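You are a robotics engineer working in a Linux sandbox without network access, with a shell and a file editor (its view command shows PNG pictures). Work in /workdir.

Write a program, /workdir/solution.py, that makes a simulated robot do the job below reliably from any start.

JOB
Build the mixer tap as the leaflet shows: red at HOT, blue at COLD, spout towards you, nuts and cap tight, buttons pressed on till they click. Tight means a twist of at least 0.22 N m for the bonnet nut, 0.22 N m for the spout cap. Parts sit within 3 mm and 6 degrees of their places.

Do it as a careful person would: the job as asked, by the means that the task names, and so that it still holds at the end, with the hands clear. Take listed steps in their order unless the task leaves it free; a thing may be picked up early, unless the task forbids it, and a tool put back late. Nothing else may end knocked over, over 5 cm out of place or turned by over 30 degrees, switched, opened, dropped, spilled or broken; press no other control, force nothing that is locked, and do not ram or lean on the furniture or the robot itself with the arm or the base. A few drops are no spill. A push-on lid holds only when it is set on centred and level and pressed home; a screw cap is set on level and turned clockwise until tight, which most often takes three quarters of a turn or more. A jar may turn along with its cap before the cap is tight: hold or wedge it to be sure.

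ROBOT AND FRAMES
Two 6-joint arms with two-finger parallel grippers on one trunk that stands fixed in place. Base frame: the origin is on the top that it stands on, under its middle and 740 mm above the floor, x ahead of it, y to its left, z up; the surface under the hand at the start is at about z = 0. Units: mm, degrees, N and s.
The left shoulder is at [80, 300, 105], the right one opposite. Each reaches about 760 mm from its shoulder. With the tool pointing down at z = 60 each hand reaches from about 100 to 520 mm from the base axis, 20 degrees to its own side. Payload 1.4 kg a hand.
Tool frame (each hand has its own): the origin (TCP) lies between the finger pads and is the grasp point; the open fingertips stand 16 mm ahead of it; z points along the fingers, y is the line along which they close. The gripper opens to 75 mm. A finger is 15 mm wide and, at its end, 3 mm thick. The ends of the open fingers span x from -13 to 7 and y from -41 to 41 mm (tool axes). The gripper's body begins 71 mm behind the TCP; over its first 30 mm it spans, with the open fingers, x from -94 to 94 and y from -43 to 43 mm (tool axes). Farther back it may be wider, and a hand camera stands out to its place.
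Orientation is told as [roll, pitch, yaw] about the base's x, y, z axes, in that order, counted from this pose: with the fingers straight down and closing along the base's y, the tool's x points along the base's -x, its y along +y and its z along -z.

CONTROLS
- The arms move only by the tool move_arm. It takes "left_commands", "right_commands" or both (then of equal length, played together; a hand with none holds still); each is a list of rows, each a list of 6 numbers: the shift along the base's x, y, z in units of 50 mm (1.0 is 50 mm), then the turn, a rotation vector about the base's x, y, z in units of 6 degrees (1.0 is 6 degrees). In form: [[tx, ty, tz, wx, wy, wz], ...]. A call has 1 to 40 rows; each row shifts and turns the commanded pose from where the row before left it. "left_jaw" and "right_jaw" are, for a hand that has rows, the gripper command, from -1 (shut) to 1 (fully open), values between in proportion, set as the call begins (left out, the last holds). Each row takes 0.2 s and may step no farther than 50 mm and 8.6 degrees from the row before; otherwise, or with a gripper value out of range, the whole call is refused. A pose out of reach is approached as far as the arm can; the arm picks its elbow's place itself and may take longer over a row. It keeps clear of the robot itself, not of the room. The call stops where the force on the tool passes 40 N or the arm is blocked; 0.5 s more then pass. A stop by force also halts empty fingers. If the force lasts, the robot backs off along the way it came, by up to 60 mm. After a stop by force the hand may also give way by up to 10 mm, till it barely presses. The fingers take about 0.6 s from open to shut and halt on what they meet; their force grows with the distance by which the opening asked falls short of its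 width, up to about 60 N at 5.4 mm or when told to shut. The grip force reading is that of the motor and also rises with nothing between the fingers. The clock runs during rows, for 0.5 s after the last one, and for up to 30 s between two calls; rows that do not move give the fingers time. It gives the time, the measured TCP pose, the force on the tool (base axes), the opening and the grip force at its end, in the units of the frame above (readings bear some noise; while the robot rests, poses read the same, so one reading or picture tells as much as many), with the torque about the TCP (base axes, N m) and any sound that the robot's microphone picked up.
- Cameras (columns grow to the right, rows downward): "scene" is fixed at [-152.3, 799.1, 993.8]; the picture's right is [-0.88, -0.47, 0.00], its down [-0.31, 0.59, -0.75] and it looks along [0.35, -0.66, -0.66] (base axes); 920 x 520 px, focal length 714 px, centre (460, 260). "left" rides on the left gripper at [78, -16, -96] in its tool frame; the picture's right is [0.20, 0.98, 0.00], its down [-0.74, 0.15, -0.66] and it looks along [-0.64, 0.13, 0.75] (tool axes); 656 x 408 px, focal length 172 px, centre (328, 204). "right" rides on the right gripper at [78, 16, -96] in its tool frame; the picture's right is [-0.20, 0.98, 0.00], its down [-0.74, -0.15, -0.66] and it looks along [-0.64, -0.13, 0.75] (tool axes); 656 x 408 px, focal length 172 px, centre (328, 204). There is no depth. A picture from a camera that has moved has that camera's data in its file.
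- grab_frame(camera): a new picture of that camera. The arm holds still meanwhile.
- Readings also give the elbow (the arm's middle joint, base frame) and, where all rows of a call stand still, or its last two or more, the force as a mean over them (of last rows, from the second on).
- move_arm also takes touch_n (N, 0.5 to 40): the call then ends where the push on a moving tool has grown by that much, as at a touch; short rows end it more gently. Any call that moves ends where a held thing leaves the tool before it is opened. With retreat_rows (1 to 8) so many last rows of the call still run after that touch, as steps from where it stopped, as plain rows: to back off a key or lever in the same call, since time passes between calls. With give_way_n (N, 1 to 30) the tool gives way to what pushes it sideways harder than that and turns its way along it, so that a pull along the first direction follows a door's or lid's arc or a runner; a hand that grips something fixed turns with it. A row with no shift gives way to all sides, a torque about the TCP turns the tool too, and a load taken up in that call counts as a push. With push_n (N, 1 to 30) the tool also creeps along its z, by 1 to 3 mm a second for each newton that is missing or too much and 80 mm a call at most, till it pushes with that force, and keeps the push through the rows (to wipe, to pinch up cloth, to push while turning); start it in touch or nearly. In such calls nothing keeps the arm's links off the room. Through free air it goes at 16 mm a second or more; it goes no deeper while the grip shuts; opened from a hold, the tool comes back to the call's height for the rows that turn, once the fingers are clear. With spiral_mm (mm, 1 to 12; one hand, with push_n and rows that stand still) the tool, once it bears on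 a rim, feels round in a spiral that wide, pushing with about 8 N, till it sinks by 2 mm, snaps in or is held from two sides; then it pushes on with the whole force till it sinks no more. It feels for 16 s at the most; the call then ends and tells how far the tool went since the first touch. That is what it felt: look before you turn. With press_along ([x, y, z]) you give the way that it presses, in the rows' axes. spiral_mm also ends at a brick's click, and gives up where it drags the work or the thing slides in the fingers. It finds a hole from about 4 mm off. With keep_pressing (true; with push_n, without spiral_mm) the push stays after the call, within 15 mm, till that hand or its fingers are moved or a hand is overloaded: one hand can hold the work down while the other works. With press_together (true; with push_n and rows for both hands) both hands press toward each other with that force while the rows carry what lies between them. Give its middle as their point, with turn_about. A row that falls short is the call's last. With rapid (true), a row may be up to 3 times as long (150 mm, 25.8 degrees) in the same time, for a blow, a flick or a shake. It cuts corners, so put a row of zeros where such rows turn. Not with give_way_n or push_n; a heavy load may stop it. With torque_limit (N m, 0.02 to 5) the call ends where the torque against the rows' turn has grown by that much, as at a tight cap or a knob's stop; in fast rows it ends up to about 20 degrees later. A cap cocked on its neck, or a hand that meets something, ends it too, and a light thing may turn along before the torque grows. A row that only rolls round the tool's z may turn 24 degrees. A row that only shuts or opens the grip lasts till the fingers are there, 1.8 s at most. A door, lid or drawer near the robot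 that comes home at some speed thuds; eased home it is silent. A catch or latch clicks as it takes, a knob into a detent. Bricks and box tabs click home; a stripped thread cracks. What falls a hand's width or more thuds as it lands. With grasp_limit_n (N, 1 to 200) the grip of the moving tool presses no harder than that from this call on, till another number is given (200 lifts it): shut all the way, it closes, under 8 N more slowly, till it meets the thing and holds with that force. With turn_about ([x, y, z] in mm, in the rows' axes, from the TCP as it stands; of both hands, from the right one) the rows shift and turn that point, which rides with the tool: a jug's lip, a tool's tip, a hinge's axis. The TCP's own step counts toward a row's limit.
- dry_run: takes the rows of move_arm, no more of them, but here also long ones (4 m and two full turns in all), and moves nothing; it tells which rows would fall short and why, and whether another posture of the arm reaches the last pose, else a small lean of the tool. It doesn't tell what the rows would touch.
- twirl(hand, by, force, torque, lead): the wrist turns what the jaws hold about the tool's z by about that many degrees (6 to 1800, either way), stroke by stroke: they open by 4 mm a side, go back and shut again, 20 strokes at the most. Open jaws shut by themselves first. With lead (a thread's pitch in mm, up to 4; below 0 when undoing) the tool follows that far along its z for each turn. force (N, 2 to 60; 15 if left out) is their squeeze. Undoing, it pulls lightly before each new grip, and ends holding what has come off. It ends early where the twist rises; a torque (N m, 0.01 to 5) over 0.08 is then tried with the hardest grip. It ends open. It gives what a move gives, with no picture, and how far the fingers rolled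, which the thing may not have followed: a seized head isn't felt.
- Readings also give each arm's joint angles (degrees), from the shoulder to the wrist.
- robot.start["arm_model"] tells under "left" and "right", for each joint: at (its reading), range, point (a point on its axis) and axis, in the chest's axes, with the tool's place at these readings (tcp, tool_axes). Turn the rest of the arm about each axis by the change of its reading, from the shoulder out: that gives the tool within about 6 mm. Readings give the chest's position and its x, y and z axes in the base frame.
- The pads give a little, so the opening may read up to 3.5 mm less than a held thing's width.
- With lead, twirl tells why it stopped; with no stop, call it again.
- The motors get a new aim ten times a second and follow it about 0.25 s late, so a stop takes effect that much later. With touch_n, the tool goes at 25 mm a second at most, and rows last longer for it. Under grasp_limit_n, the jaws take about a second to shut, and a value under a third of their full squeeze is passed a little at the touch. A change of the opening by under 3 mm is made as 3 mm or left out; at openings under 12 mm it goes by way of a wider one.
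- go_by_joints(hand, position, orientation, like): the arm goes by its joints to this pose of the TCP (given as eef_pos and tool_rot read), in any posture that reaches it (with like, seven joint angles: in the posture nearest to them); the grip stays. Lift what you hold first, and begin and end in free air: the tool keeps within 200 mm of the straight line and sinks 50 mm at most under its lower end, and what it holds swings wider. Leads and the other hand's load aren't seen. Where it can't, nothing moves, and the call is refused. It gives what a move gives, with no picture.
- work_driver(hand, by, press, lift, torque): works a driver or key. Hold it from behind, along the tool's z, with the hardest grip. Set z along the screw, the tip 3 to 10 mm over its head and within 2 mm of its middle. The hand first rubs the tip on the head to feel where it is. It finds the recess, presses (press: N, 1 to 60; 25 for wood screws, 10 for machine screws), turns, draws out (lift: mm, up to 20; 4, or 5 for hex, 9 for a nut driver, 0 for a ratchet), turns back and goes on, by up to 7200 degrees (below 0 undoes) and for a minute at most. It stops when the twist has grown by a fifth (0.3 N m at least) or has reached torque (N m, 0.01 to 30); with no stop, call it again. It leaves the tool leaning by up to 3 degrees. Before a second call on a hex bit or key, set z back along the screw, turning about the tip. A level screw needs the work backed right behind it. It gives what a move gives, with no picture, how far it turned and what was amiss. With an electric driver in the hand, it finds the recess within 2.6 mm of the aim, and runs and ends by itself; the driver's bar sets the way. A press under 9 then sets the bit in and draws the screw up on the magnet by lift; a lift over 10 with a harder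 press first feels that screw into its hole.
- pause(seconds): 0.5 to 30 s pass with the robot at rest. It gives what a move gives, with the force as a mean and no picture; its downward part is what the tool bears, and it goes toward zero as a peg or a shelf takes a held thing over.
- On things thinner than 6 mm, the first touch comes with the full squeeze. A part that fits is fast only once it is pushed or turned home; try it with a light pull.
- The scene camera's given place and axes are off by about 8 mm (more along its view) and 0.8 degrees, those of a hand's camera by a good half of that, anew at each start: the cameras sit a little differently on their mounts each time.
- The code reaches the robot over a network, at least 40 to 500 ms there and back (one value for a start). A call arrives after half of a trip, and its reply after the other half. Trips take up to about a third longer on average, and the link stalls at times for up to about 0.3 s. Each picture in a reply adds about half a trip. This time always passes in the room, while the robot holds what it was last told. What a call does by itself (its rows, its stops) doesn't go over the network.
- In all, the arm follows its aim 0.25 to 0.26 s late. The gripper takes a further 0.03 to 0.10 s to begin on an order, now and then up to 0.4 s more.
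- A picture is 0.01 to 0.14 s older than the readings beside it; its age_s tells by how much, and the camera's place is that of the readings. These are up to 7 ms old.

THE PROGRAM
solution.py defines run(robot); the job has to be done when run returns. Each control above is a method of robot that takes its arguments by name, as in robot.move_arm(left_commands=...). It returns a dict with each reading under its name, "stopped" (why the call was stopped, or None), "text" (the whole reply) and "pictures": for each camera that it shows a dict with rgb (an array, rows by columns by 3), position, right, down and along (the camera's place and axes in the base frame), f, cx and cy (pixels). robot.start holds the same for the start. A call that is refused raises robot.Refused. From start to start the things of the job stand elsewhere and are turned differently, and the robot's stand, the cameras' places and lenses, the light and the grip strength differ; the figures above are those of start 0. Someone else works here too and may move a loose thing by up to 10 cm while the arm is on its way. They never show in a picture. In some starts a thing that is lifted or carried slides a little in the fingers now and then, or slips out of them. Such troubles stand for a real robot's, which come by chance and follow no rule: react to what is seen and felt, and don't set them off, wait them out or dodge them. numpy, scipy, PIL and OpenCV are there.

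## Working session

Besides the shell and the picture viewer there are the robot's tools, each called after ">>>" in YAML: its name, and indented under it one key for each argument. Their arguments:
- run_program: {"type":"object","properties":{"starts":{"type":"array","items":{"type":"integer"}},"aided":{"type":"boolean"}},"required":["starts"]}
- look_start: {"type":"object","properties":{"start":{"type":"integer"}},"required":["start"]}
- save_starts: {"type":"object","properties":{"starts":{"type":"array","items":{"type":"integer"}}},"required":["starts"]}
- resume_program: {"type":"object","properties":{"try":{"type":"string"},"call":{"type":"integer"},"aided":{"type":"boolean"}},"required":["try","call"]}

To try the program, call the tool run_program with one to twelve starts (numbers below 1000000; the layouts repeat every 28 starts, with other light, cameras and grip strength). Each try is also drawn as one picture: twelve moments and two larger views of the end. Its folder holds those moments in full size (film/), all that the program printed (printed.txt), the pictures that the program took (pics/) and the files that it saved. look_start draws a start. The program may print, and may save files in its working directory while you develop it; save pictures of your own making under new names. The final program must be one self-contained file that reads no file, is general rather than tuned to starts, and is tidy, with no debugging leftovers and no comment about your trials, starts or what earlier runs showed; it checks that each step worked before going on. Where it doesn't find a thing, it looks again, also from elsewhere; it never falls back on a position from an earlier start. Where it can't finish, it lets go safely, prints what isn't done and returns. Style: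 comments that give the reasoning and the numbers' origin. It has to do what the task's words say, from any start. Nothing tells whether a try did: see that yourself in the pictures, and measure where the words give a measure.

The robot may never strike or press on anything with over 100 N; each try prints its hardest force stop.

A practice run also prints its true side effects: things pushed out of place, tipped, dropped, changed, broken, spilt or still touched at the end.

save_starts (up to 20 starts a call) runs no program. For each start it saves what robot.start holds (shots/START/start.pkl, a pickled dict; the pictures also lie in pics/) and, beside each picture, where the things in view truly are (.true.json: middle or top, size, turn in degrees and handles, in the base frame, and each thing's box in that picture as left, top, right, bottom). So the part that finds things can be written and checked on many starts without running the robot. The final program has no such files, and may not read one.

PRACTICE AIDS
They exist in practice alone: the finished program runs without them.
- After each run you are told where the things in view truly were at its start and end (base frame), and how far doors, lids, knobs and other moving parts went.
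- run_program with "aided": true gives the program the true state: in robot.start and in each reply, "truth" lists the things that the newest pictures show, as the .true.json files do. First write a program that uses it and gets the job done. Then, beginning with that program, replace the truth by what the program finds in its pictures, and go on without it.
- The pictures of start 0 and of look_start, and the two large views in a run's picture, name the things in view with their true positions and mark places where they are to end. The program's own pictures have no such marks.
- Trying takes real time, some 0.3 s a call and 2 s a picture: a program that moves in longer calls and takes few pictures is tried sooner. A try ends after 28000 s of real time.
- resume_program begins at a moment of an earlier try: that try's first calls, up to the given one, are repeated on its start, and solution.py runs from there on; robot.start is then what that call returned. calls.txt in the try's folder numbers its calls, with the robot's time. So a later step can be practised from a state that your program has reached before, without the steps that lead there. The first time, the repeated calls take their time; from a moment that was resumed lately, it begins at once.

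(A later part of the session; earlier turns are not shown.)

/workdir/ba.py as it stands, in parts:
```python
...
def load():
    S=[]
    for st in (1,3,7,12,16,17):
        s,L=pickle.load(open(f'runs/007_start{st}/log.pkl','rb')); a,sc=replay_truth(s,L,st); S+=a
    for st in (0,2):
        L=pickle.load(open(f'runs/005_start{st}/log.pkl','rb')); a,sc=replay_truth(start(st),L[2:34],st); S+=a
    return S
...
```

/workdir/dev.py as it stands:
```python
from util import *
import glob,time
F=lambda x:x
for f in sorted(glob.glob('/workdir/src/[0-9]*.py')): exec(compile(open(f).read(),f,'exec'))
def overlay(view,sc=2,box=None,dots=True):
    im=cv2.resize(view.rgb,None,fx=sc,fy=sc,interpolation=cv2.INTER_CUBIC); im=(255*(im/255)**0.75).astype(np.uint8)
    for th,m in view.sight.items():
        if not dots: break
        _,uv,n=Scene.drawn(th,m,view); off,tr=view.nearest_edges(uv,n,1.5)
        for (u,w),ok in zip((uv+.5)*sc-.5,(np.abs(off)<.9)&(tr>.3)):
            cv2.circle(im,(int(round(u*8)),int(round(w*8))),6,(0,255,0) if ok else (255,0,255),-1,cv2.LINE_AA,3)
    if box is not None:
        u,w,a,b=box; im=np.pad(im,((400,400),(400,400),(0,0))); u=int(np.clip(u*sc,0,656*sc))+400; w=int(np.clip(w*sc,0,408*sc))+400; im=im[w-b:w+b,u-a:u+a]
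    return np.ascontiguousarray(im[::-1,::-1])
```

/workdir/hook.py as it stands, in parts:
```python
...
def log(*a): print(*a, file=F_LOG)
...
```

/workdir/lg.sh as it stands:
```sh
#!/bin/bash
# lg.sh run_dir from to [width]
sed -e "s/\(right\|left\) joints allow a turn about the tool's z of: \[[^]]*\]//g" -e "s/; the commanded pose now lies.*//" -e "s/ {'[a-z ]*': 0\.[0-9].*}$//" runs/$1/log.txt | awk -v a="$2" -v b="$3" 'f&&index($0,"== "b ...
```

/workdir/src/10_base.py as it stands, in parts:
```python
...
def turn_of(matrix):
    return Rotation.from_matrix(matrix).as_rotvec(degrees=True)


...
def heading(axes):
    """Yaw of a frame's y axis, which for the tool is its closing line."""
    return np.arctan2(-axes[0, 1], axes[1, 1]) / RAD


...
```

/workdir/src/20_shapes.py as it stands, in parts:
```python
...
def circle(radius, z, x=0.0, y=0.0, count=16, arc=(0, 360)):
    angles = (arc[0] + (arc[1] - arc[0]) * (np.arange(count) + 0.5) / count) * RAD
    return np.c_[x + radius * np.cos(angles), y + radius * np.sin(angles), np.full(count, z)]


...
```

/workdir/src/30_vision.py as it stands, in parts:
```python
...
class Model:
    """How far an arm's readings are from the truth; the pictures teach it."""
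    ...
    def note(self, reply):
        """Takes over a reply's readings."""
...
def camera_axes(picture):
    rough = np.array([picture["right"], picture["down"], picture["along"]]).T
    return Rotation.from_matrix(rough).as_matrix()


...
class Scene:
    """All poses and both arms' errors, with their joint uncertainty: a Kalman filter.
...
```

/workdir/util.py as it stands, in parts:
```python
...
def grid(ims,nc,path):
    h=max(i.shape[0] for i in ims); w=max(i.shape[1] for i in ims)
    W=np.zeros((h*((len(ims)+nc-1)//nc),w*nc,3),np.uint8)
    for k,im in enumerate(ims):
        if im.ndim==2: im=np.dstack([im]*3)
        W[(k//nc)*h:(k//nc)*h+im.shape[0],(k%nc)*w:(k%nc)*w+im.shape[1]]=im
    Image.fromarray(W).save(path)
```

```bash
cd /workdir && ls runs/009_start3 | head -20; cat runs/009_start3/printed.txt | tail -20; ./lg.sh 009_start3 "bell cover 100" "xx" 230 | grep -v "/settle" | grep -v "mount/align" | head -150
```

```text
calls.txt
film
film.png
ground.png
log.txt
ov
pics
printed.txt
solution.py
[ WARN:0@1109.384] global loadsave.cpp:1063 imwrite_ Unsupported depth image for selected encoder is fallbacked to CV_8U.
== bell cover 100.0 real 804s
  PLAN right bell cover [ 421.  -225.9   -0.1] [23.5  0.  45.  60. ]
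  846 r take/travel 12 {'right_jaw': 0.97} tcp [100.4 -39.1  53.6] F [-0.9 -0.4  0.2] w 73.6 g 0.1 
  LOOK 169 mount/take bell cover sup 0.79 at [100.3 -38.2  -0.1] tilt [0. 0.] hd 0.1
  849 r mount/take 5  tcp [101.2 -37.7  26.3] F [-1.1  0.3  0.6] w 73.6 g 0.0 
  LOOK 170 mount/take bell cover sup 0.78 at [100.3 -38.2  -0.1] tilt [0. 0.] hd 0.0
  856 r mount/take 5 {'grasp_limit_n': 40, 'right_jaw': -1.0} tcp [100.9 -38.5  23.5] F [-2.1 -0.6  0.6] w 48.2 g 39.5 
  858 r mount/take 4  tcp [101.  -38.9  36.1] F [-0.4  0.2 -0.9] w 48.2 g 39.8 foot [100.6 -39.   11.5] 
  LOOK 171 mount/take bell cover sup 0.85 at [100.9 -39.1  11.4] tilt [1.5 0.6] hd 0.1 inhand [ 0.8 -0.3 23.8]
  862 r mount/travel 13  tcp [  1.7 100.3 141.5] F [ 1.7 -0.3  1. ] w 48.2 g 39.7 foot [  1.8  99.5 117.7] 
  874 r mount/mount 7 {'touch_n': 8} tcp [ -0.5 100.4 129.2] F [2.1 1.6 0.1] w 48.2 g 39.9 foot [ -0.5  99.7 105.6] 
  LOOK 176 mount/mount bell cover sup 0.74 at [  0.   99.6 105.8] tilt [ 0.2 -0.2] hd 14.9 inhand [ 1.  -0.3 23.6] 
  878 r mount/mount 15 {'touch_n': 12} tcp [ -1.6 100.   72.6] F [ 0.3  1.8 11. ] w 48.2 g 39.5 foot [-1.7 99.3 49.1] 
  LOOK 177 mount/mount bell cover sup 0.53 at [ 0.1 99.6 50.4] tilt [ 0.1 -0.3] hd 14.9 inhand [ 1.  -0.3 23.6]
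  882 r mount/let_go 4 {'right_jaw': 0.65} tcp [ -1.  100.3  74.5] F [ 0.6 -0.6  0.4] w 62.2 g 0.0 
  884 r mount/withdraw 6  tcp [ -2.2  99.  104.7] F [ 0.7 -0.1 -0.2] w 62.2 g 0.1 
  LOOK 178 mount/mount bell cover sup 0.79 at [ 0.  99.7 50.8] tilt [1.  0.4] hd 14.9 
== bell cover -100.0 real 844s
  PLAN right bell cover [ 416.3 -297.1   -0.2] [ 22.4   0.  -30.    0. ]
  889 r take/travel 19 {'right_jaw': 0.97} tcp [  94.2 -110.5   55.5] F [-0.7  0.  -0.2] w 74.2 g 0.0 
  LOOK 179 mount/take bell cover sup 0.75 at [  95.2 -109.4   -0.2] tilt [0. 0.] hd 0.1
  892 r mount/take 5  tcp [  95.1 -110.1   25.5] F [ 0.5 -0.2  0.5] w 74.2 g 0.0 
  LOOK 180 mount/take bell cover sup 0.87 at [  95.2 -109.4   -0.2] tilt [0. 0.] hd 0.1
  899 r mount/take 5 {'grasp_limit_n': 40, 'right_jaw': -1.0} tcp [  95.4 -109.1   24.4] F [-1.5  0.3  0.3] w 49.3 g 39.8 
  901 r mount/take 4  tcp [  94.6 -109.2   37.5] F [ 0.4 -0.7 -1.2] w 49.3 g 40.2 foot [  94.1 -109.1   13. ] 
  LOOK 181 mount/take bell cover sup 0.82 at [  93.1 -108.8   12.7] tilt [ 1.4 -0.5] hd 0.3 inhand [ 0.7 -0.3 24.5]
  905 r mount/travel 13  tcp [  1.1 -99.9 144.8] F [ 1.3 -0.7  0.5] w 49.3 g 39.5 foot [   0.9 -100.2  120.3] 
  916 r mount/mount 7 {'touch_n': 8} tcp [  1.2 -99.1 130.1] F [0.5 0.8 0.3] w 49.3 g 39.9 foot [  1.  -99.5 105.5] 
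  LOOK 186 mount/mount bell cover sup 0.73 at [  0.6 -99.7 105.7] tilt [-0.2 -0.1] hd 30.3 inhand [ 0.7 -0.3 24.5]
  920 r mount/mount 15 {'touch_n': 12} tcp [  0.3 -99.3  74.2] F [ 0.4 -0.2  3.9] w 49.3 g 39.5 foot [  0.2 -99.6  49.7]  stopped in row 15 (right hand): the force on the tool changed by as much as was asked
  LOOK 187 mount/mount bell cover sup 0.54 at [  0.6 -99.4  50.3] tilt [-0.2 -0.1] hd 30.3 inhand [ 0.7 -0.3 24.5]
  922 r mount/let_go 4 {'right_jaw': 0.65} tcp [  0.8 -99.3  74.5] F [0.9 0.3 0.9] w 62.2 g 0.1 
  924 r mount/withdraw 6  tcp [  0.3 -99.1 103.6] F [ 0.3 -0.6 -0.9] w 62.2 g 0.1 
  LOOK 188 mount/mount bell cover sup 0.72 at [  0.8 -99.4  49.9] tilt [ 0.8 -0.3] hd 30.3
== tap knob 100.0 real 884s
  PLAN right tap knob [373.3 182.8   0.4] [22.7 30.  60.  45. ]
  931 r take/travel 25 {'right_jaw': 0.71} tcp [ 54.5 368.3  53.1] F [-1.  -2.5 -0.8] w 62.2 g 0.0 
  LOOK 189 mount/take tap knob sup 0.63 at [ 55.4 370.8   0.4] tilt [0. 0.] hd 0.0 
  936 r mount/take 5  tcp [ 52.  364.8  20.6] F [1.5 2.7 0.5] w 62.2 g 0.1 
  LOOK 190 mount/take tap knob sup 0.73 at [ 55.4 370.8   0.3] tilt [0. 0.] hd 0.0
  943 r mount/take 5 {'grasp_limit_n': 40, 'right_jaw': -1.0} tcp [ 54.6 367.8  24.7] F [-1.3 -2.6 -1.8] w 43.1 g 37.1 
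  945 r mount/take 4  tcp [ 54.3 368.5  41.3] F [-1.9 -2.5 -1. ] w 43.1 g 37.8 foot [ 57.6 374.1  22. ] 
  LOOK 191 mount/take tap knob sup 0.7 at [ 59.6 373.9  23.3] tilt [-0.6 -0.7] hd 0.1 inhand [ 3.6 -0.5 19.7] 
  949 r mount/travel 16  tcp [ -5.6  95.  140.4] F [-0.2  0.9 -0.1] w 43.1 g 38.1 foot [ -0.6  99.3 121.5] 
  966 r mount/mount 7 {'touch_n': 8} tcp [ -4.2  97.  126.9] F [ 0.3  0.1 -0.1] w 43.1 g 37.9 foot [  1.1 101.4 108.1] 
  LOOK 197 mount/mount tap knob sup 0.71 at [  1.9 101.  107.8] tilt [-0.4 -0.5] hd -14.4 inhand [ 3.6 -0.8 19.7]
  969 r mount/mount 9 {'touch_n': 12} tcp [ -3.9  97.4 102.6] F [-1.6  0.1 -0.2] w 43.1 g 37.6 foot [  1.5 102.   83.8]  stopped in row 8 (right hand): the force on the tool changed by as much as was asked
  LOOK 198 mount/mount tap knob sup 0.48 at [  2.2 101.4  83.5] tilt [-0.7 -0.7] hd -14.3 inhand [ 3.6 -0.8 19.7]
  971 r mount/let_go 4 {'right_jaw': 0.39} tcp [ -3.4  97.5 102.6] F [-0.8 -0.6 -0.9] w 52.1 g 0.1 
  973 r mount/withdraw 5  tcp [ -3.1  96.7 128.7] F [-0.3 -0.4 -1. ] w 52.1 g 0.1 
  LOOK 199 mount/mount tap knob sup 0.63 at [  1.5 101.4  83. ] tilt [-0.1  0. ] hd -14.4
== tap knob -100.0 real 930s
  PLAN right tap knob [591.3 170.2   0.3] None
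  PLAN left tap knob [591.3 170.2   0.3] [ 17.4  20.  -15.  -60. ]
  PLAN right tap knob [591.3 170.2   0.3] None
  979 r park/travel 15  tcp [ -91.6 -110.7  161.1] F [-0.4  0.5 -0.9] w 52.1 g 0.0 
  984 l take/travel 24 {'left_jaw': 0.71} tcp [267.1 356.6  48.9] F [-2.2  0.4 -0.2] w 64.1 g 0.1 
  LOOK 200 relay/take tap knob sup 0.65 at [273.3 356.8   0.3] tilt [0. 0.] hd 0.0 
  990 l relay/take 5  tcp [268.4 358.4  21. ] F [ 3.5 -0.8  0.9] w 64.1 g 0.0 
  LOOK 201 relay/take tap knob sup 0.73 at [273.3 356.8   0.3] tilt [0. 0.] hd 0.0 
  998 l relay/take 5 {'grasp_limit_n': 40, 'left_jaw': -1.0} tcp [269.6 357.7  25.4] F [-3.6  1.  -0.7] w 42.3 g 38.2 
  999 l relay/take 4  tcp [270.8 357.5  43. ] F [-3.6  1.3 -1. ] w 42.3 g 38.6 foot [275.9 356.1  23.1] 
  LOOK 202 relay/take tap knob sup 0.27 at [276.1 355.8  23.5] tilt [-1.   0.3] hd 0.1 inhand [ 2.1  0.  20.5]
  1005 l relay/travel 21  tcp [-83.7 192.6  31. ] F [-0.5  0.3  1. ] w 42.3 g 38.5 foot [-81.3 188.3  11. ] 
  LOOK 203 mount/relay tap knob sup 0.23 at [-80.8 184.   12.1] tilt [0.  0.5] hd -45.3 inhand [ 2.1  0.  20.5]
  1011 l mount/relay 5  tcp [-82.7 193.7  24.2] F [-1.6  4.3 19.1] w 42.3 g 37.9 foot [-80.3 189.3   4.2] 
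  1013 l relay/let_go 4 {'left_jaw': 0.39} tcp [-80.8 193.   17.4] F [-1.8  1.7  1. ] w 52.1 g 0.1 
  1015 l relay/withdraw 6  tcp [-80.7 191.7  45.6] F [ 0.5  0.2 -0.8] w 52.4 g 0.1 
  LOOK 204 mount/relay tap knob sup 0.7 at [-81.4 191.   -0. ] tilt [0. 0.] hd -45.0
  1020 l park/travel 22  tcp [-106.1  596.5  162.5] F [-0.5 -1.1 -1.1] w 52.4 g 0.1 
  PLAN right tap knob [237.8   2.2   0. ] [ 7.4  0.  60.   0. ]
  1025 r take/travel 18 {'right_jaw': 0.71} tcp [-81.8 191.6  48.5] F [0.2 0.6 1.3] w 64.1 g 0.1 
  LOOK 205 mount/take tap knob sup 0.73 at [-81.3 191.1  -0. ] tilt [0. 0.] hd -45.1
  1027 r mount/take 5  tcp [-82.8 190.6  23.2] F [ 0.  -1.5  0.2] w 64.1 g 0.1 
  LOOK 206 mount/take tap knob sup 0.67 at [-81.3 191.2  -0. ] tilt [0. 0.] hd -45.1
  1031 r mount/take 5 {'grasp_limit_n': 40, 'right_jaw': -1.0} tcp [-80.9 191.3  21.4] F [-1.3 -0.8  0.4] w 42.6 g 37.1 
  1033 r mount/take 4  tcp [-80.6 190.2  35. ] F [-0.4  0.2 -1.3] w 42.6 g 37.2 foot [-80.7 190.1  13.6] 
  LOOK 207 mount/take tap knob sup 0.6 at [-80.2 190.   12.2] tilt [0.8 0.9] hd -45.1 inhand [ 0.4 -0.2 21.7]
  1038 r mount/travel 18  tcp [  2.6 -97.8 143.2] F [-0.6  0.7  0.4] w 42.6 g 37.1 foot [  2.6 -98.2 121.6] 
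  1047 r mount/mount 7 {'touch_n': 8} tcp [  0.2 -99.7 127.3] F [ 1.7 -0.1  0.6] w 42.6 g 37.6 foot [  0.3 -99.9 105.5] 
  LOOK 211 mount/mount tap knob sup 0.63 at [  0.5 -99.9 105.5] tilt [-0.1  0.1] hd -105.1 inhand [ 0.2 -0.3 21.9]
  1049 r mount/mount 9 {'touch_n': 12} tcp [  0.7 -99.4 104.8] F [-1.1  0.6  0.3] w 42.6 g 36.8 foot [  1.1 -99.7  82.9]  stopped in row 8 (right hand): the force on the tool changed by as much as was asked
  LOOK 212 mount/mount tap knob sup 0.58 at [  1.3 -99.7  83.5] tilt [-0.8 -0.1] hd -105.2 inhand [ 0.3 -0.3 21.9] 
  1052 r mount/let_go 4 {'right_jaw': 0.39} tcp [  0.6 -99.6 105. ] F [0.8 0.9 0.3] w 52.4 g 0.0 
  1053 r mount/withdraw 5  tcp [ -0.9 -99.5 131.8] F [-0.1  0.  -1.3] w 52.4 g 0.0 
  LOOK 213 mount/mount tap knob sup 0.71 at [  1.1 -99.6  83.4] tilt [ 0.1 -0.4] hd -105.2
== hot button 100.0 real 994s
  PLAN right hot button [ 204.9 -128.7    0.1] [11.3  5.  75.  45. ]
  1058 r take/travel 17 {'right_jaw': 0.12} tcp [-114.    60.1   37.7] F [0.9 0.1 1. ] w 41.4 g 0.2 
  LOOK 214 mount/take hot button sup 0.92 at [-115.1   60.4    0.1] tilt [0. 0.] hd -0.0 
  1061 r mount/take 4  tcp [-115.1   60.3   23.8] F [ 0.2 -0.3  0.4] w 41.4 g 0.1 
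  LOOK 215 mount/take hot button sup 0.81 at [-115.1   60.4    0.1] tilt [0. 0.] hd -0.0 
  1068 r mount/take 5 {'grasp_limit_n': 40, 'right_jaw': -1.0} tcp [-115.5   58.9   21.4] F [0.9 0.3 1.4] w 18.8 g 36.4 
  1070 r mount/take 4  tcp [-115.6   58.4   36.9] F [ 0.7 -0.1 -0.3] w 18.8 g 36.4 foot [-115.2   59.6   14.9] 
  LOOK 216 mount/take hot button sup 0.71 at [-114.3   59.4   15.1] tilt [0.2 0.5] hd 0.0 inhand [ 0.3 -0.2 22. ]
  1074 r mount/travel 12  tcp [ -2.2  98.2 151.4] F [-0.8 -0.8 -1.6] w 18.5 g 36.7 foot [ -0.8  99.3 129.5] 
  1089 r mount/mount 6 {'touch_n': 8} tcp [ -1.   99.5 138.5] F [1.3 1.1 0.4] w 18.5 g 36.9 foot [  0.5 100.7 116.5] 
  LOOK 222 mount/mount hot button sup 0.7 at [  0.9 100.5 116.4] tilt [ 0.1 -0.2] hd -29.9 inhand [ 0.3 -0.3 22. ]
  1091 r mount/let_go 4 {'right_jaw': -0.2} tcp [ -1.6  99.6 137.5] F [0.8 1.2 1. ] w 29.7 g 0.0 
  1093 r mount/withdraw 4  tcp [ -1.7  99.8 155.4] F [-0.9 -1.1 -0.9] w 29.7 g 0.1 
  LOOK 223 mount/mount hot button sup 0.78 at [ -0.8  99.5 110.5] tilt [ 0.3 -0.3] hd -29.9
== cold button -100.0 real 1028s
  PLAN right cold button [ 233.9 -206.9    0.3] [ 9.7  0.  75.   0. ]
  1097 r take/travel 13 {'right_jaw': 0.12} tcp [-87.7 -17.3  36.6] F [-0.5  0.5  0.3] w 41.7 g 0.1 
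  LOOK 224 mount/take cold button sup 0.84 at [-86.6 -18.1   0.3] tilt [0. 0.] hd -0.0
  1100 r mount/take 4  tcp [-85.9 -18.2  22.8] F [-1.   0.1  1.4] w 41.7 g 0.2 
  LOOK 225 mount/take cold button sup 0.68 at [-86.6 -18.1   0.3] tilt [0. 0.] hd -0.0
  1104 r mount/take 5 {'grasp_limit_n': 40, 'right_jaw': -1.0} tcp [-86.5 -17.9  20.7] F [0.3 0.6 0.4] w 18.8 g 36.9 
  1106 r mount/take 4  tcp [-85.7 -17.5  35.6] F [-0.6 -0.5 -1. ] w 18.8 g 37.1 foot [-85.6 -17.2  15.2] 
  LOOK 226 mount/take cold button sup 0.61 at [-84.2 -18.1  15.4] tilt [ 0. -0.] hd -0.1 inhand [-0.2 -0.2 20.3]
  1110 r mount/travel 17  tcp [  -1.2 -100.6  151.2] F [-0.9  0.2 -1.1] w 18.8 g 37.1 foot [  -1.1 -100.8  130.8] 
  1116 r mount/mount 7 {'touch_n': 8} tcp [  0.3 -99.2 136.9] F [-1.6 -0.5  0.4] w 18.8 g 37.2 foot [  0.5 -99.4 116.6] 
  LOOK 229 mount/mount cold button sup 0.63 at [   0.3 -100.   116.5] tilt [ 0. -0.] hd -75.2 inhand [-0.2 -0.3 20.4] 
  1118 r mount/let_go 4 {'right_jaw': -0.2} tcp [   0.4 -100.2  137. ] F [-1.4  0.2 -0.4] w 30.0 g 0.0 
  1120 r mount/withdraw 4  tcp [  -0.4 -100.9  153.6] F [-0.8  0.6 -0.8] w 30.0 g 0.0 
  LOOK 230 mount/mount cold button sup 0.76 at [ -0.8 -99.4 112.9] tilt [ 0.  -0.1] hd -75.2 
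== diverter 0.0 real 1052s
  PLAN right diverter [257.4 226.3   6.4] [25.9 30.  45.  30. ]
  1127 r take/travel 26 {'right_jaw': -0.01} tcp [-64.9 411.1  59.3] F [1.6 2.6 2.1] w 37.0 g 0.1 
  LOOK 231 mount/take diverter sup 0.53 at [-60.3 415.    6.4] tilt [0. 0.] hd -0.0 
  1132 r mount/take 4  tcp [-64.6 410.7  40.3] F [1.4 3.4 0.7] w 37.0 g 0.0 
  LOOK 232 mount/take diverter sup 0.56 at [-60.3 415.    6.4] tilt [0. 0.] hd -0.0 
  1139 r mount/take 5 {'grasp_limit_n': 40, 'right_jaw': -1.0} tcp [-63.2 411.9  42.1] F [-0.2 -0.1 -0.1] w 13.4 g 31.8 
  1140 r mount/take 4  tcp [-62.7 413.7  60.3] F [-0.5 -2.  -0.2] w 13.7 g 32.6 foot [-59.5 417.2  24.9] 
  LOOK 233 mount/take diverter sup 0.83 at [-58.6 416.7  24.5] tilt [-0.9 -1.6] hd 0.0 inhand [14.2 -0.3 32.7] 
  1146 r mount/travel 23  tcp [ -4.3  -2.6 153.8] F [-0.5  0.1  0.9] w 13.7 g 32.7 foot [ -1.1  -1.1 118.3] 
  1152 r mount/mount 7 {'touch_n': 8} tcp [ -3.8  -1.2 139.1] F [ 1.  -0.7  1.2] w 13.7 g 32.9 foot [  0.2   0.7 103.2] 
  LOOK 236 mount/mount diverter sup 0.65 at [  0.6   0.4 102.5] tilt [0.4 0. ] hd -15.0 inhand [14.1 -0.4 33.4]
  1154 r mount/mount 4 {'touch_n': 12} tcp [ -4.5  -0.9 130.8] F [1.5 0.1 0.4] w 13.7 g 32.4 foot [-0.1  1.1 94.8] 
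  LOOK 237 mount/mount diverter sup 0.77 at [ 0.6  0.4 94.2] tilt [0.1 0. ] hd -15.1 inhand [14.1 -0.4 33.6]
  1156 r mount/let_go 4 {'right_jaw': -0.33} tcp [ -4.9  -1.7 130. ] F [ 0.8  0.6 -0.7] w 24.6 g 0.0 
  1158 r mount/withdraw 3  tcp [ -4.7  -1.3 136.9] F [ 0.   0.3 -0.9] w 24.6 g 0.1 
  LOOK 238 mount/mount diverter sup 0.78 at [ 0.3 -0.9 80.4] tilt [-0.1 -0.3] hd -15.1
== bearing ring 0.0 real 1081s
  PLAN right bearing ring [ 222.3 -313.4    0.1] None
  PLAN left bearing ring [ 222.3 -313.4    0.1] None
  PLAN right bearing ring [ 222.3 -313.4    0.1] [ 10.8   0.  -75.   60. ]
  1164 r take/travel 21 {'right_jaw': 0.68} tcp [ -98.5 -124.9   32.6] F [0.3 0.9 1.4] w 62.7 g 0.0 
  LOOK 239 relay/take bearing ring sup 0.87 at [ -98.9 -124.4    0.1] tilt [0. 0.] hd 0.0
  1167 r relay/take 4  tcp [ -98.6 -124.1   19.1] F [0.2 0.8 0.2] w 62.7 g 0.0 
  LOOK 240 relay/take bearing ring sup 0.86 at [ -98.9 -124.4    0.1] tilt [0. 0.] hd 0.0
  1173 r relay/take 5 {'grasp_limit_n': 40, 'right_jaw': -1.0} tcp [ -98.7 -124.3   17.3] F [0.8 0.  3.3] w 38.9 g 36.7 
  1174 r relay/take 4  tcp [-100.  -123.9   32.1] F [ 0.5 -0.8 -0.6] w 38.9 g 36.2 foot [ -99.9 -124.    15.1] 
  LOOK 241 relay/take bearing ring sup 0.89 at [-100.5 -124.    15.1] tilt [-0.1  0.4] hd -0.2 inhand [-1.2 -0.1 17.2]
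  1181 r relay/travel 26  tcp [-79.3 187.7  24.9] F [ 0.9  0.1 -0.2] w 38.9 g 36.0 foot [-78.5 188.7   7.7] 
  LOOK 242 mount/relay bearing ring sup 0.83 at [-78.4 185.9   7.2] tilt [0.1 0.2] hd 134.3 inhand [-1.3 -0.2 17.3]
  1186 r mount/relay 4  tcp [-79.8 188.2  17.1] F [0.  2.1 3.8] w 38.9 g 36.3 foot [-79.  189.2  -0.2] 
  1188 r relay/let_go 4 {'right_jaw': 0.36} tcp [-79.7 188.   17.2] F [-0.8 -0.8  1. ] w 51.0 g 0.0 
  1189 r relay/withdraw 4  tcp [-80.3 186.8  33.5] F [ 0.1 -1.1 -0.2] w 51.0 g 0.0 
  LOOK 243 mount/relay bearing ring sup 0.92 at [-78.1 189.3  -0. ] tilt [0. 0.] hd 135.1
```

```bash
cd /workdir && ls -t *.png *.jpg 2>/dev/null | head -50; cat util.py; ls shots | head -40; cat runs/009_start3/calls.txt | tail -12
```

```text
import numpy as np, json, pickle, cv2
from PIL import Image
np.set_printoptions(suppress=True,precision=1,linewidth=200)
def ray(p,u,v):
    d=np.array(p['along'])+np.array(p['right'])*(u-p['cx'])/p['f']+np.array(p['down'])*(v-p['cy'])/p['f']
    return np.array(p['position'],float),d
def onz(p,u,v,z=0):
    o,d=ray(p,u,v); return o+d*(z-o[2])/d[2]
def proj(p,X):
    X=np.asarray(X,float)-np.array(p['position'])
    z=X@np.array(p['along'])
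    return np.stack([p['cx']+p['f']*(X@np.array(p['right']))/z,p['cy']+p['f']*(X@np.array(p['down']))/z],-1)
def ortho(p,x0,x1,y0,y1,z=0,s=1.0):
    xs=np.arange(x1,x0,-1/s); ys=np.arange(y1,y0,-1/s)
    X,Y=np.meshgrid(xs,ys,indexing='ij')
    uv=proj(p,np.stack([X,Y,np.full_like(X,z)],-1)).astype(np.float32)
    return cv2.remap(np.ascontiguousarray(p['rgb']),uv[...,0],uv[...,1],cv2.INTER_CUBIC)
def start(i): return pickle.load(open(f'/workdir/shots/{i}/start.pkl','rb'))
def loadpic(path):
    p=json.load(open(path[:-4]+'.json')); p['rgb']=np.array(Image.open(path).convert('RGB')); return p
def grid(ims,nc,path):
    h=max(i.shape[0] for i in ims); w=max(i.shape[1] for i in ims)
    W=np.zeros((h*((len(ims)+nc-1)//nc),w*nc,3),np.uint8)
    for k,im in enumerate(ims):
        if im.ndim==2: im=np.dstack([im]*3)
        W[(k//nc)*h:(k//nc)*h+im.shape[0],(k%nc)*w:(k%nc)*w+im.shape[1]]=im
    Image.fromarray(W).save(path)
0
1
10
11
12
13
14
15
16
17
18
19
2
20
21
22
23
24
25
26
27
3
4
5
6
7
8
9
695 1170.2 s move_arm
696 1172.8 s move_arm
697 1174.3 s move_arm
698 1174.6 s grab_frame
699 1180.9 s move_arm
700 1181.1 s grab_frame
701 1182.7 s move_arm
702 1184.0 s move_arm
703 1185.6 s move_arm
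704 1187.8 s move_arm
705 1189.3 s move_arm
706 1189.7 s grab_frame
```

```bash
cd /workdir && cat ba.py; ls runs/009_start3/film runs/009_start3/pics | head -30
```

```text
from dev import *
import re,sys
np.set_printoptions(precision=2,legacy='1.25')
def rz(a): return turn(a*UP)
def truth_pose(t):
    c=np.array(t['centre'][:2]+[t['foot_top_z'][0]]); n=t['name']
    if n=='spout': R=rz(t['yaw']+90); return c+72*R[:,0],R
    if n in('base plate','deck cover'): return c,rz(t['yaw']+90)
    return c,np.eye(3)
class Snap:
    "a view with the poses that things had then"
    def __init__(s,v,tag): s.v=v; s.tag=tag; s.pose={t:t.pose() for t in v.sight}; s.sup={t:t.support for t in v.sight}
def replay_truth(s,L,tag):
    sc=Scene(); H={h:Model(sc,s,h) for h in('right','left')}
    body=sc.add('body',SHAPES['body']); sc.put(body,(323,-190,0),np.eye(3),(3,3,0,0,0,1))
    T={}
    for l in L:
        for t in l['truth'] or []:
            if t['name'] in SHAPES and t['tilt']<2: T[t['name'],tuple(t['centre'])]=t
    for t in T.values():
        th=sc.add(t['name'],SHAPES[t['name']]); k=3 if t['name']=='spout' else 1; sc.put(th,*truth_pose(t),(.35*k,.35*k,0,0,0,.4))
    N={t['name']:np.array(t['centre']) for t in T.values()}
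    if 'diverter' in N and 'hot cartridge' in N:
        d=N['hot cartridge']-N['diverter']; sc.put(sc.add('holder',SHAPES['holder']),N['diverter']*[1,1,0],rz(np.degrees(np.arctan2(d[1],d[0]))+90),(.5,.5,0,0,0,1))
    V=[]
    for l in L:
        h=H[l['cam']]; h.note(l['r']); v=View(h,l['pic']); sc.absorb(v); V.append(v)
    S=[]
    for i,v in enumerate(V): sc.absorb(v); S.append(Snap(v,f'{tag}/{i}'))
    return S,sc
def load():
    S=[]
    for st in (1,3,7,12,16,17):
        s,L=pickle.load(open(f'runs/007_start{st}/log.pkl','rb')); a,sc=replay_truth(s,L,st); S+=a
    for st in (0,2):
        L=pickle.load(open(f'runs/005_start{st}/log.pkl','rb')); a,sc=replay_truth(start(st),L[2:34],st); S+=a
    return S
def crop(sn,th,size=300,dots=True,margin=1.25):
    v=sn.v; p,R=sn.pose[th]; m=v.sight[th]; P=m[:,:3]@R.T+p; uv,n=v.normals(P,m[:,3:6]@R.T)
    c=(uv.min(0)+uv.max(0))/2; k=size/(margin*np.ptp(uv,axis=0).max()+8)
    M=np.array([[-k,0,size/2+k*c[0]],[0,-k,size/2+k*c[1]]]); im=cv2.warpAffine(v.rgb,M,(size,size),flags=cv2.INTER_CUBIC); im=(255*(im/255)**.7).astype(np.uint8)
    off,tr=v.nearest_edges(uv,n,1.5)
    if dots:
      for q,ok in zip(uv@M[:,:2].T+M[:,2],(np.abs(off)<.9)&(tr>.3)): cv2.circle(im,tuple(np.round(q*8).astype(int)),10,(0,255,0) if ok else (255,0,255),-1,cv2.LINE_AA,3)
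    cv2.putText(im,f'{sn.tag} {sn.sup[th]:.2f}',(2,12),0,.4,(255,255,255)); return im
def best(S,name,n,skip=1):
    c=[(-len(sn.v.sight[t])**.5/np.linalg.norm(sn.pose[t][0]-sn.v.eye),i,t) for i,sn in enumerate(S) for t in sn.pose if t.name==name]
    return [(S[i],t) for _,i,t in sorted(c,key=lambda a:a[:2])[::skip][:n]]
def fit(S,names,reaches=(3,2.5,2,1.5,1.5),write=True,movethings=False):
    src=open('src/25_parts.py').read(); vals=[]
    def sub(m): vals.append(float(m.group(1))); return f'GG[{len(vals)-1}]'
    code=compile(re.sub(r'\bF\(([-0-9.]+)\)',sub,src),'parts','exec'); g=np.array(vals); g0=g.copy()
    def shapes(g): d=dict(globals(),GG=g); exec(code,d); return d['SHAPES']
    for reach in reaches:
        B=shapes(g); D=[]
        for i in range(len(g)):
            e=1e-3*(1 if (g[i]%1)<.499 or (g[i]%1)>.501 else 1); B2=shapes(g+np.eye(len(g))[i]*e); D.append(B2)
        eye0=np.array([150.,40,200]); dep={n:[i for i in range(len(g)) if B[n].edges(eye0).shape!=D[i][n].edges(eye0).shape or np.abs(B[n].edges(eye0)-D[i][n].edges(eye0)).max()>0] for n in B}
        H=np.eye(len(g))*.5; b=np.zeros(len(g)); upd=[]; res={}
        for sn in S:
            v=sn.v; rows=[]
            for th in sn.pose:
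                if th.name not in B: continue
                p,R=sn.pose[th]; eye=(v.eye-p)@R; m=B[th.name].edges(eye); old=v.sight[th]
                d=np.linalg.norm(m[:,None,:3]-old[None,:,:3],axis=2).min(1); ok=(d<(1.2 if reach==reaches[0] else 2.5))
                for so in B[th.name].solids: ok&=~so.hides(m[:,:3],eye,np.full(len(m),-.6))
                if ok.sum()<5: continue
                P=m[ok,:3]@R.T+p; uv,n=v.normals(P,m[ok,3:6]@R.T); off,tr=v.nearest_edges(uv,n,reach); pl=v.pulls(P,n)
                J=np.zeros((len(P),6+len(g))); J[:,:6]=-pl@free_twists(v.eye)*(th.hand is None)
                if th.name in names:
                  for i in dep[th.name]:
                    m2=D[i][th.name].edges(eye)
                    if m2.shape==m.shape: J[:,6+i]=(((m2[ok,:3]-m[ok,:3])@R.T)*pl[:,:3]).sum(1)/1e-3
                rows.append((J,off,tr/(1+(off/(.3*reach))**2))); res.setdefault(th.name,[]).append(np.mean((np.abs(off)<.5)&(tr>.3)))
            if not rows: continue
            J,off,w=[np.concatenate(a) for a in zip(*rows)]; A=(J.T*w)@J; c=(J.T*w)@off; A[:6,:6]+=np.diag([1]*3+[10]*3); K=np.linalg.inv(A[:6,:6])
            H+=A[6:,6:]-A[6:,:6]@K@A[:6,6:]; b+=c[6:]-A[6:,:6]@K@c[:6]; upd.append((v,K,A[:6,6:],c[:6]))
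        x=np.linalg.solve(H,b); g=g+x
        for v,K,A,c in upd: y=K@(c-A@x); v.eye=v.eye+y[:3]; v.axes=turn(y[3:])@v.axes
    print({k:round(np.mean(a),2) for k,a in res.items()})
    for n in names: print(n,' '.join(f'{g0[i]:.1f}>{g[i]:.2f}' for i in dep[n]))
    it=iter(g)
    if write: open('src/25_parts.py','w').write(re.sub(r'\bF\(([-0-9.]+)\)',lambda m:f'F({next(it):.1f})',src))
if __name__=='__main__':
    S=load()
    if sys.argv[1]=='fit': fit(S,sys.argv[2:] or list(SHAPES))
    else: grid([crop(*a,size=int(sys.argv[1])) for n in sys.argv[3:] for a in best(S,n,int(sys.argv[2]),2)],1800//int(sys.argv[1]),'v/a.png')
runs/009_start3/film:
00_0s.png
01_37s.png
02_86s.png
03_125s.png
04_176s.png
05_245s.png
06_343s.png
07_473s.png
08_721s.png
09_889s.png
10_1038s.png
11_1190s.png

runs/009_start3/pics:
000_left.json
000_left.png
000_right.json
000_right.png
000_scene.json
000_scene.png
003_right.json
003_right.png
006_right.json
006_right.png
008_right.json
008_right.png
011_right.json
011_right.png
013_right.json
```

```bash
cd /workdir && ls -t v | head -60; cat shots/0/pics/000_scene.true.json | head -c 3500
```

```text
a.png
b.png
{"time_s": 0.0, "things": [{"name": "base plate", "centre": [346.0, 127.0, 17.0], "size": [256.0, 55.0, 5.0], "yaw": 0.0, "tilt": 0, "foot_top_z": [14.0, 19.0], "box": [331, 335, 402, 386]}, {"name": "deck cover", "centre": [319.0, 34.0, 8.0], "size": [260.0, 58.0, 16.0], "yaw": -2.0, "tilt": 0, "foot_top_z": [0.0, 16.0], "box": [390, 309, 495, 376]}, {"name": "valve seat", "centre": [247.0, -67.0, 5.0], "size": [19.0, 19.0, 10.0], "yaw": -112.0, "tilt": 0, "foot_top_z": [0.0, 10.0], "box": [485, 316, 495, 326]}, {"name": "bell cover", "centre": [436.0, -212.0, 17.0], "size": [52.0, 52.0, 33.0], "yaw": -94.0, "tilt": 0, "foot_top_z":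 [0.0, 33.0], "box": [429, 232, 453, 258]}, {"name": "tap knob", "centre": [406.0, 213.0, 12.0], "size": [44.0, 44.0, 24.0], "yaw": -86.0, "tilt": 0, "foot_top_z": [0.0, 24.0], "box": [324, 376, 350, 403]}, {"name": "bearing ring", "centre": [179.0, -267.0, 4.0], "size": [41.0, 41.0, 8.0], "yaw": -93.0, "tilt": 0, "foot_top_z": [0.0, 8.0], "box": [551, 263, 571, 279]}, {"name": "valve seat", "centre": [207.0, -111.0, 5.0], "size": [19.0, 19.0, 10.0], "yaw": -82.0, "tilt": 0, "foot_top_z": [0.0, 10.0], "box": [513, 308, 523, 319]}, {"name": "cold cartridge", "centre": [275.0, 231.0, 39.0], "size": [19.0, 19.0, 65.0], "yaw": -77.0, "tilt": 0, "foot_top_z": [6.0, 71.0], "box": [389, 402, 402, 431]}, {"name": "bell cover", "centre": [428.0, -311.0, 17.0], "size": [52.0, 52.0, 33.0], "yaw": -74.0, "tilt": 0, "foot_top_z": [0.0, 33.0], "box": [454, 209, 477, 233]}, {"name": "tap knob", "centre": [492.0, 201.0, 12.0], "size": [44.0, 44.0, 24.0], "yaw": -78.0, "tilt": 0, "foot_top_z": [0.0, 24.0], "box": [289, 355, 314, 380]}, {"name": "bearing ring", "centre": [243.0, -336.0, 4.0], "size": [41.0, 41.0, 8.0], "yaw": -85.0, "tilt": 0, "foot_top_z": [0.0, 8.0], "box": [536, 236, 556, 250]}, {"name": "diverter", "centre": [226.0, 219.0, 21.0], "size": [15.0, 15.0, 29.0], "yaw": -77.0, "tilt": 0, "foot_top_z": [6.0, 35.0], "box": [420, 421, 429, 436]}, {"name": "spout", "centre": [482.0, -395.0, 40.0], "size": [41.0, 185.0, 64.0], "yaw": -89.0, "tilt": 0, "foot_top_z": [8.0, 72.0], "box": [426, 173, 498, 200]}, {"name": "bonnet nut", "centre": [426.0, -40.0, 7.0], "size": [39.0, 39.0, 14.0], "yaw": -89.0, "tilt": 0, "foot_top_z": [0.0, 14.0]}, {"name": "hot button", "centre": [175.0, -201.0, 6.0], "size": [20.0, 20.0, 12.0], "yaw": -121.0, "tilt": 0, "foot_top_z": [0.0, 12.0], "box":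 [546, 286, 556, 296]}, {"name": "bonnet nut", "centre": [411.0, -146.0, 7.0], "size": [39.0, 39.0, 14.0], "yaw": -92.0, "tilt": 0, "foot_top_z": [0.0, 14.0], "box": [427, 261, 446, 278]}]}
```

```bash
cd /workdir && cat > cr.py <<'E'
# cr.py run name size half n1 n2 ... : crops round a thing from ov pickles
from util import *
import sys,pickle
def crop(run,n,name,size,half,dots=False,which=None):
    d=pickle.load(open(f'/workdir/runs/{run}/ov/{n}.pkl','rb'))
    def pr(P):
        l=(P-d['eye'])@d['axes']; return l[...,:2]/l[...,2:]*d['focal']+d['centre']
    if isinstance(name,str):
        c=[t for t in d['things'] if t[0]==name]; t=min(c,key=lambda t:np.linalg.norm(t[1]-d['tool'][0])); P=t[1]+t[2][:,2]*8
    else: P=name
    c=pr(P); k=size/(2*half*d['focal']/np.linalg.norm(P-d['eye']))
    M=np.array([[-k,0,size/2+k*c[0]],[0,-k,size/2+k*c[1]]]); im=cv2.warpAffine(d['rgb'],M,(size,size),flags=cv2.INTER_CUBIC); im=(255*(im/255)**.7).astype(np.uint8)
    if dots:
        for t in d['things']:
            if t[4] is not None:
                for q in pr(t[4][:,:3]@t[2].T+t[1])@M[:,:2].T+M[:,2]: cv2.circle(im,tuple(np.round(q*8).astype(int)),9,(0,255,0),-1,cv2.LINE_AA,3)
    cv2.putText(im,str(n),(2,12),0,.45,(255,255,0)); return im
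if __name__=='__main__':
    run,size=sys.argv[1],int(sys.argv[2]); ims=[]
    for a in sys.argv[3:]:
        name,half,ns=a.split(':')[:3]
        ims+=[crop(run,n,name,size,float(half),a.endswith(':d')) for n in ns.split(',')]
    grid(ims,1600//size,'/workdir/v/a.png')
E
python3 cr.py 009_start3 400 "hot button:35:214,216,217,222,223,224" "cold button:35:229,230" "tap knob:40:199,213" "bonnet nut:35:132,168"
```

```text
(no output)
```

View /workdir/v/a.png

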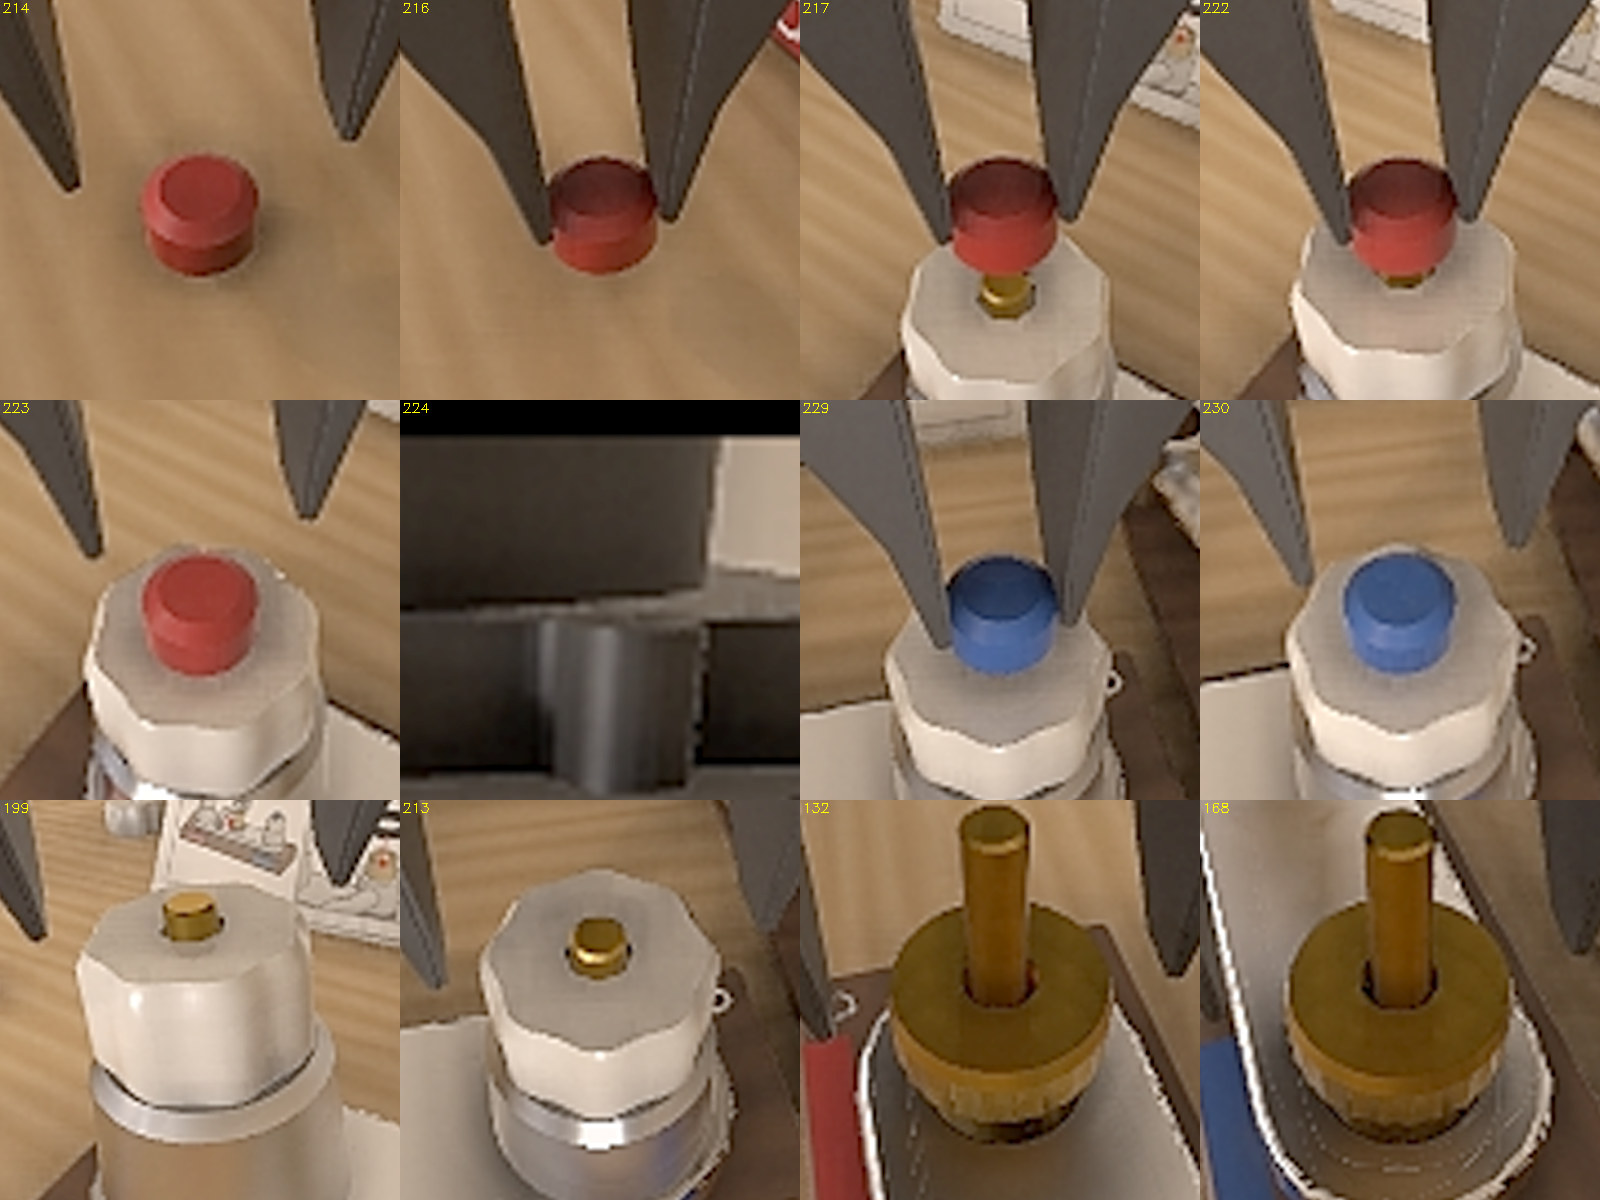

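```bash
cd /workdir && export OMP_NUM_THREADS=1 && cat > t5.py <<'E'
from dev import *
np.set_printoptions(precision=2,suppress=True,legacy='1.25')
s,L=pickle.load(open('runs/007_start3/log.pkl','rb'))
sc=Scene(); H={h:Model(sc,s,h) for h in('right','left')}
print(s['pictures']['right']['position'],s['pictures']['right']['right'],H['right'].lens[0], s['right_eef_pos'],s['right_tool_rot'])
print(H['left'].lens[0])
for l in L[:12]:
    h=H[l['cam']]; h.note(l['r']); p,R=h.read
    pic=l['pic']
    print(l['cam'],p,round(heading(R)),(np.array(pic['position'])-p)@R, turn_of(R.T@camera_axes(pic)@h.lens[1].T), pic.get('age_s'))
print(L[0]['r'].keys()); print(L[0]['r']['text'])
E
python3 t5.py; cat runs/009_start3/pics/003_right.json; ls runs/008_start1
```

```text
[ 321.6 -279.5  226.1] [0.21 0.98 0.01] [ 77.18  17.29 -95.72] [399.3, -296.8, 130.8] [0.4, -0.4, -0.5]
[ 78.73 -16.88 -96.91]
right [ 329.6 -199.9  155.2] 1 [ 77.37  17.14 -95.67] [-0.02 -0.02  0.01] 0.043
right [330.  -89.8 155.6] 44 [ 77.1   16.28 -95.53] [-0.06 -0.07 -0.02] 0.023
right [397.8 -21.6 148.9] 26 [ 77.32  16.77 -95.31] [-0.09 -0.04 -0.05] 0.045
right [222.5 -60.8 146.8] 20 [ 77.05  17.19 -95.97] [ 0.04 -0.04 -0.07] 0.021
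right [ 192.9 -220.1  149.3] 10 [ 77.12  16.85 -95.96] [-0.05 -0.01 -0.02] 0.03
right [ 209.4 -372.8  151.1] -21 [ 77.82  17.57 -95.82] [ 0.07 -0.09  0.  ] 0.025
right [ 338.4 -372.2  149.1] -15 [ 77.54  17.33 -95.68] [-0.02 -0.01 -0.06] 0.051
right [ 448.8 -338.2  148.6] -9 [ 77.33  17.3  -95.25] [ 0.01 -0.04 -0.01] 0.045
right [ 429.8 -189.5  154.7] 11 [ 77.09  17.04 -95.38] [-0.03 -0.02 -0.02] 0.046
left [297.9  61.1 140.7] -50 [ 78.24 -17.04 -96.51] [ 0.01 -0.07 -0.01] 0.014
left [203.  189.5 140.3] -10 [ 78.9  -16.91 -96.32] [-0.03 -0.06 -0.01] 0.042
left [328.2 199.4 139.7] 0 [ 79.26 -17.15 -96.78] [-0.1  -0.   -0.08] 0.043
dict_keys(['stopped', 'text', 't', 'left_eef_pos', 'left_tool_rot', 'left_contact_force', 'left_mean force', 'left_ft_torque', 'left_gripper_width', 'left_finger_force', 'left_joint angles', 'left_elbow', 'right_eef_pos', 'right_tool_rot', 'right_contact_force', 'right_mean force', 'right_ft_torque', 'right_gripper_width', 'right_finger_force', 'right_joint angles', 'right_elbow', "right joints allow a turn about the tool's z of", 'chest position', 'chest axes', 'truth', 'pictures'])
t: 2.9
left_eef_pos: [399.6, 296.6, 114.5]
left_tool_rot: [-0.5, -0.6, 0.4]
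left_contact_force: [0.1, 0.5, -0.2]
left_mean force: [0.01, -0.45, 0.18]
left_ft_torque: [0.0, 0.01, 0.02]
left_gripper_width: 75.0
left_finger_force: 0.0
left_joint angles: [0.3, 24.4, 0.0, 77.1, 77.9, 89.5, 0.7]
left_elbow: [189.0, 299.1, 345.0]
right_eef_pos: [329.6, -199.9, 155.2]
right_tool_rot: [0.3, -4.7, 0.5]
right_contact_force: [-0.6, 0.3, -0.7]
right_mean force: [0.67, 0.69, 0.39]
right_ft_torque: [0.0, 0.0, 0.05]
right_gripper_width: 75.0
right_finger_force: 0.1
right_joint angles: [18.3, 8.7, 0.0, 87.8, 79.0, 91.1, 17.8]
right_elbow: [117.2, -280.9, 366.1]
right joints allow a turn about the tool's z of: [100.0, -140.0]
chest position: [-0.1, 0.1, 104.9]
chest axes: [[1.0, 0.0, 0.0], [0.0, 1.0, 0.0], [0.0, 0.0, 1.0]]
{"position": [244.8, -182.9, 243.1], "right": [0.1964, 0.9804, 0.0181], "down": [0.6703, -0.1477, 0.7273], "along": [0.7157, -0.1308, -0.6861], "f": 172.0, "cx": 328.0, "cy": 204.0, "age_s": 0.051}calls.txt
film
film.png
log.txt
pics
printed.txt
rec.pkl
solution.py
```

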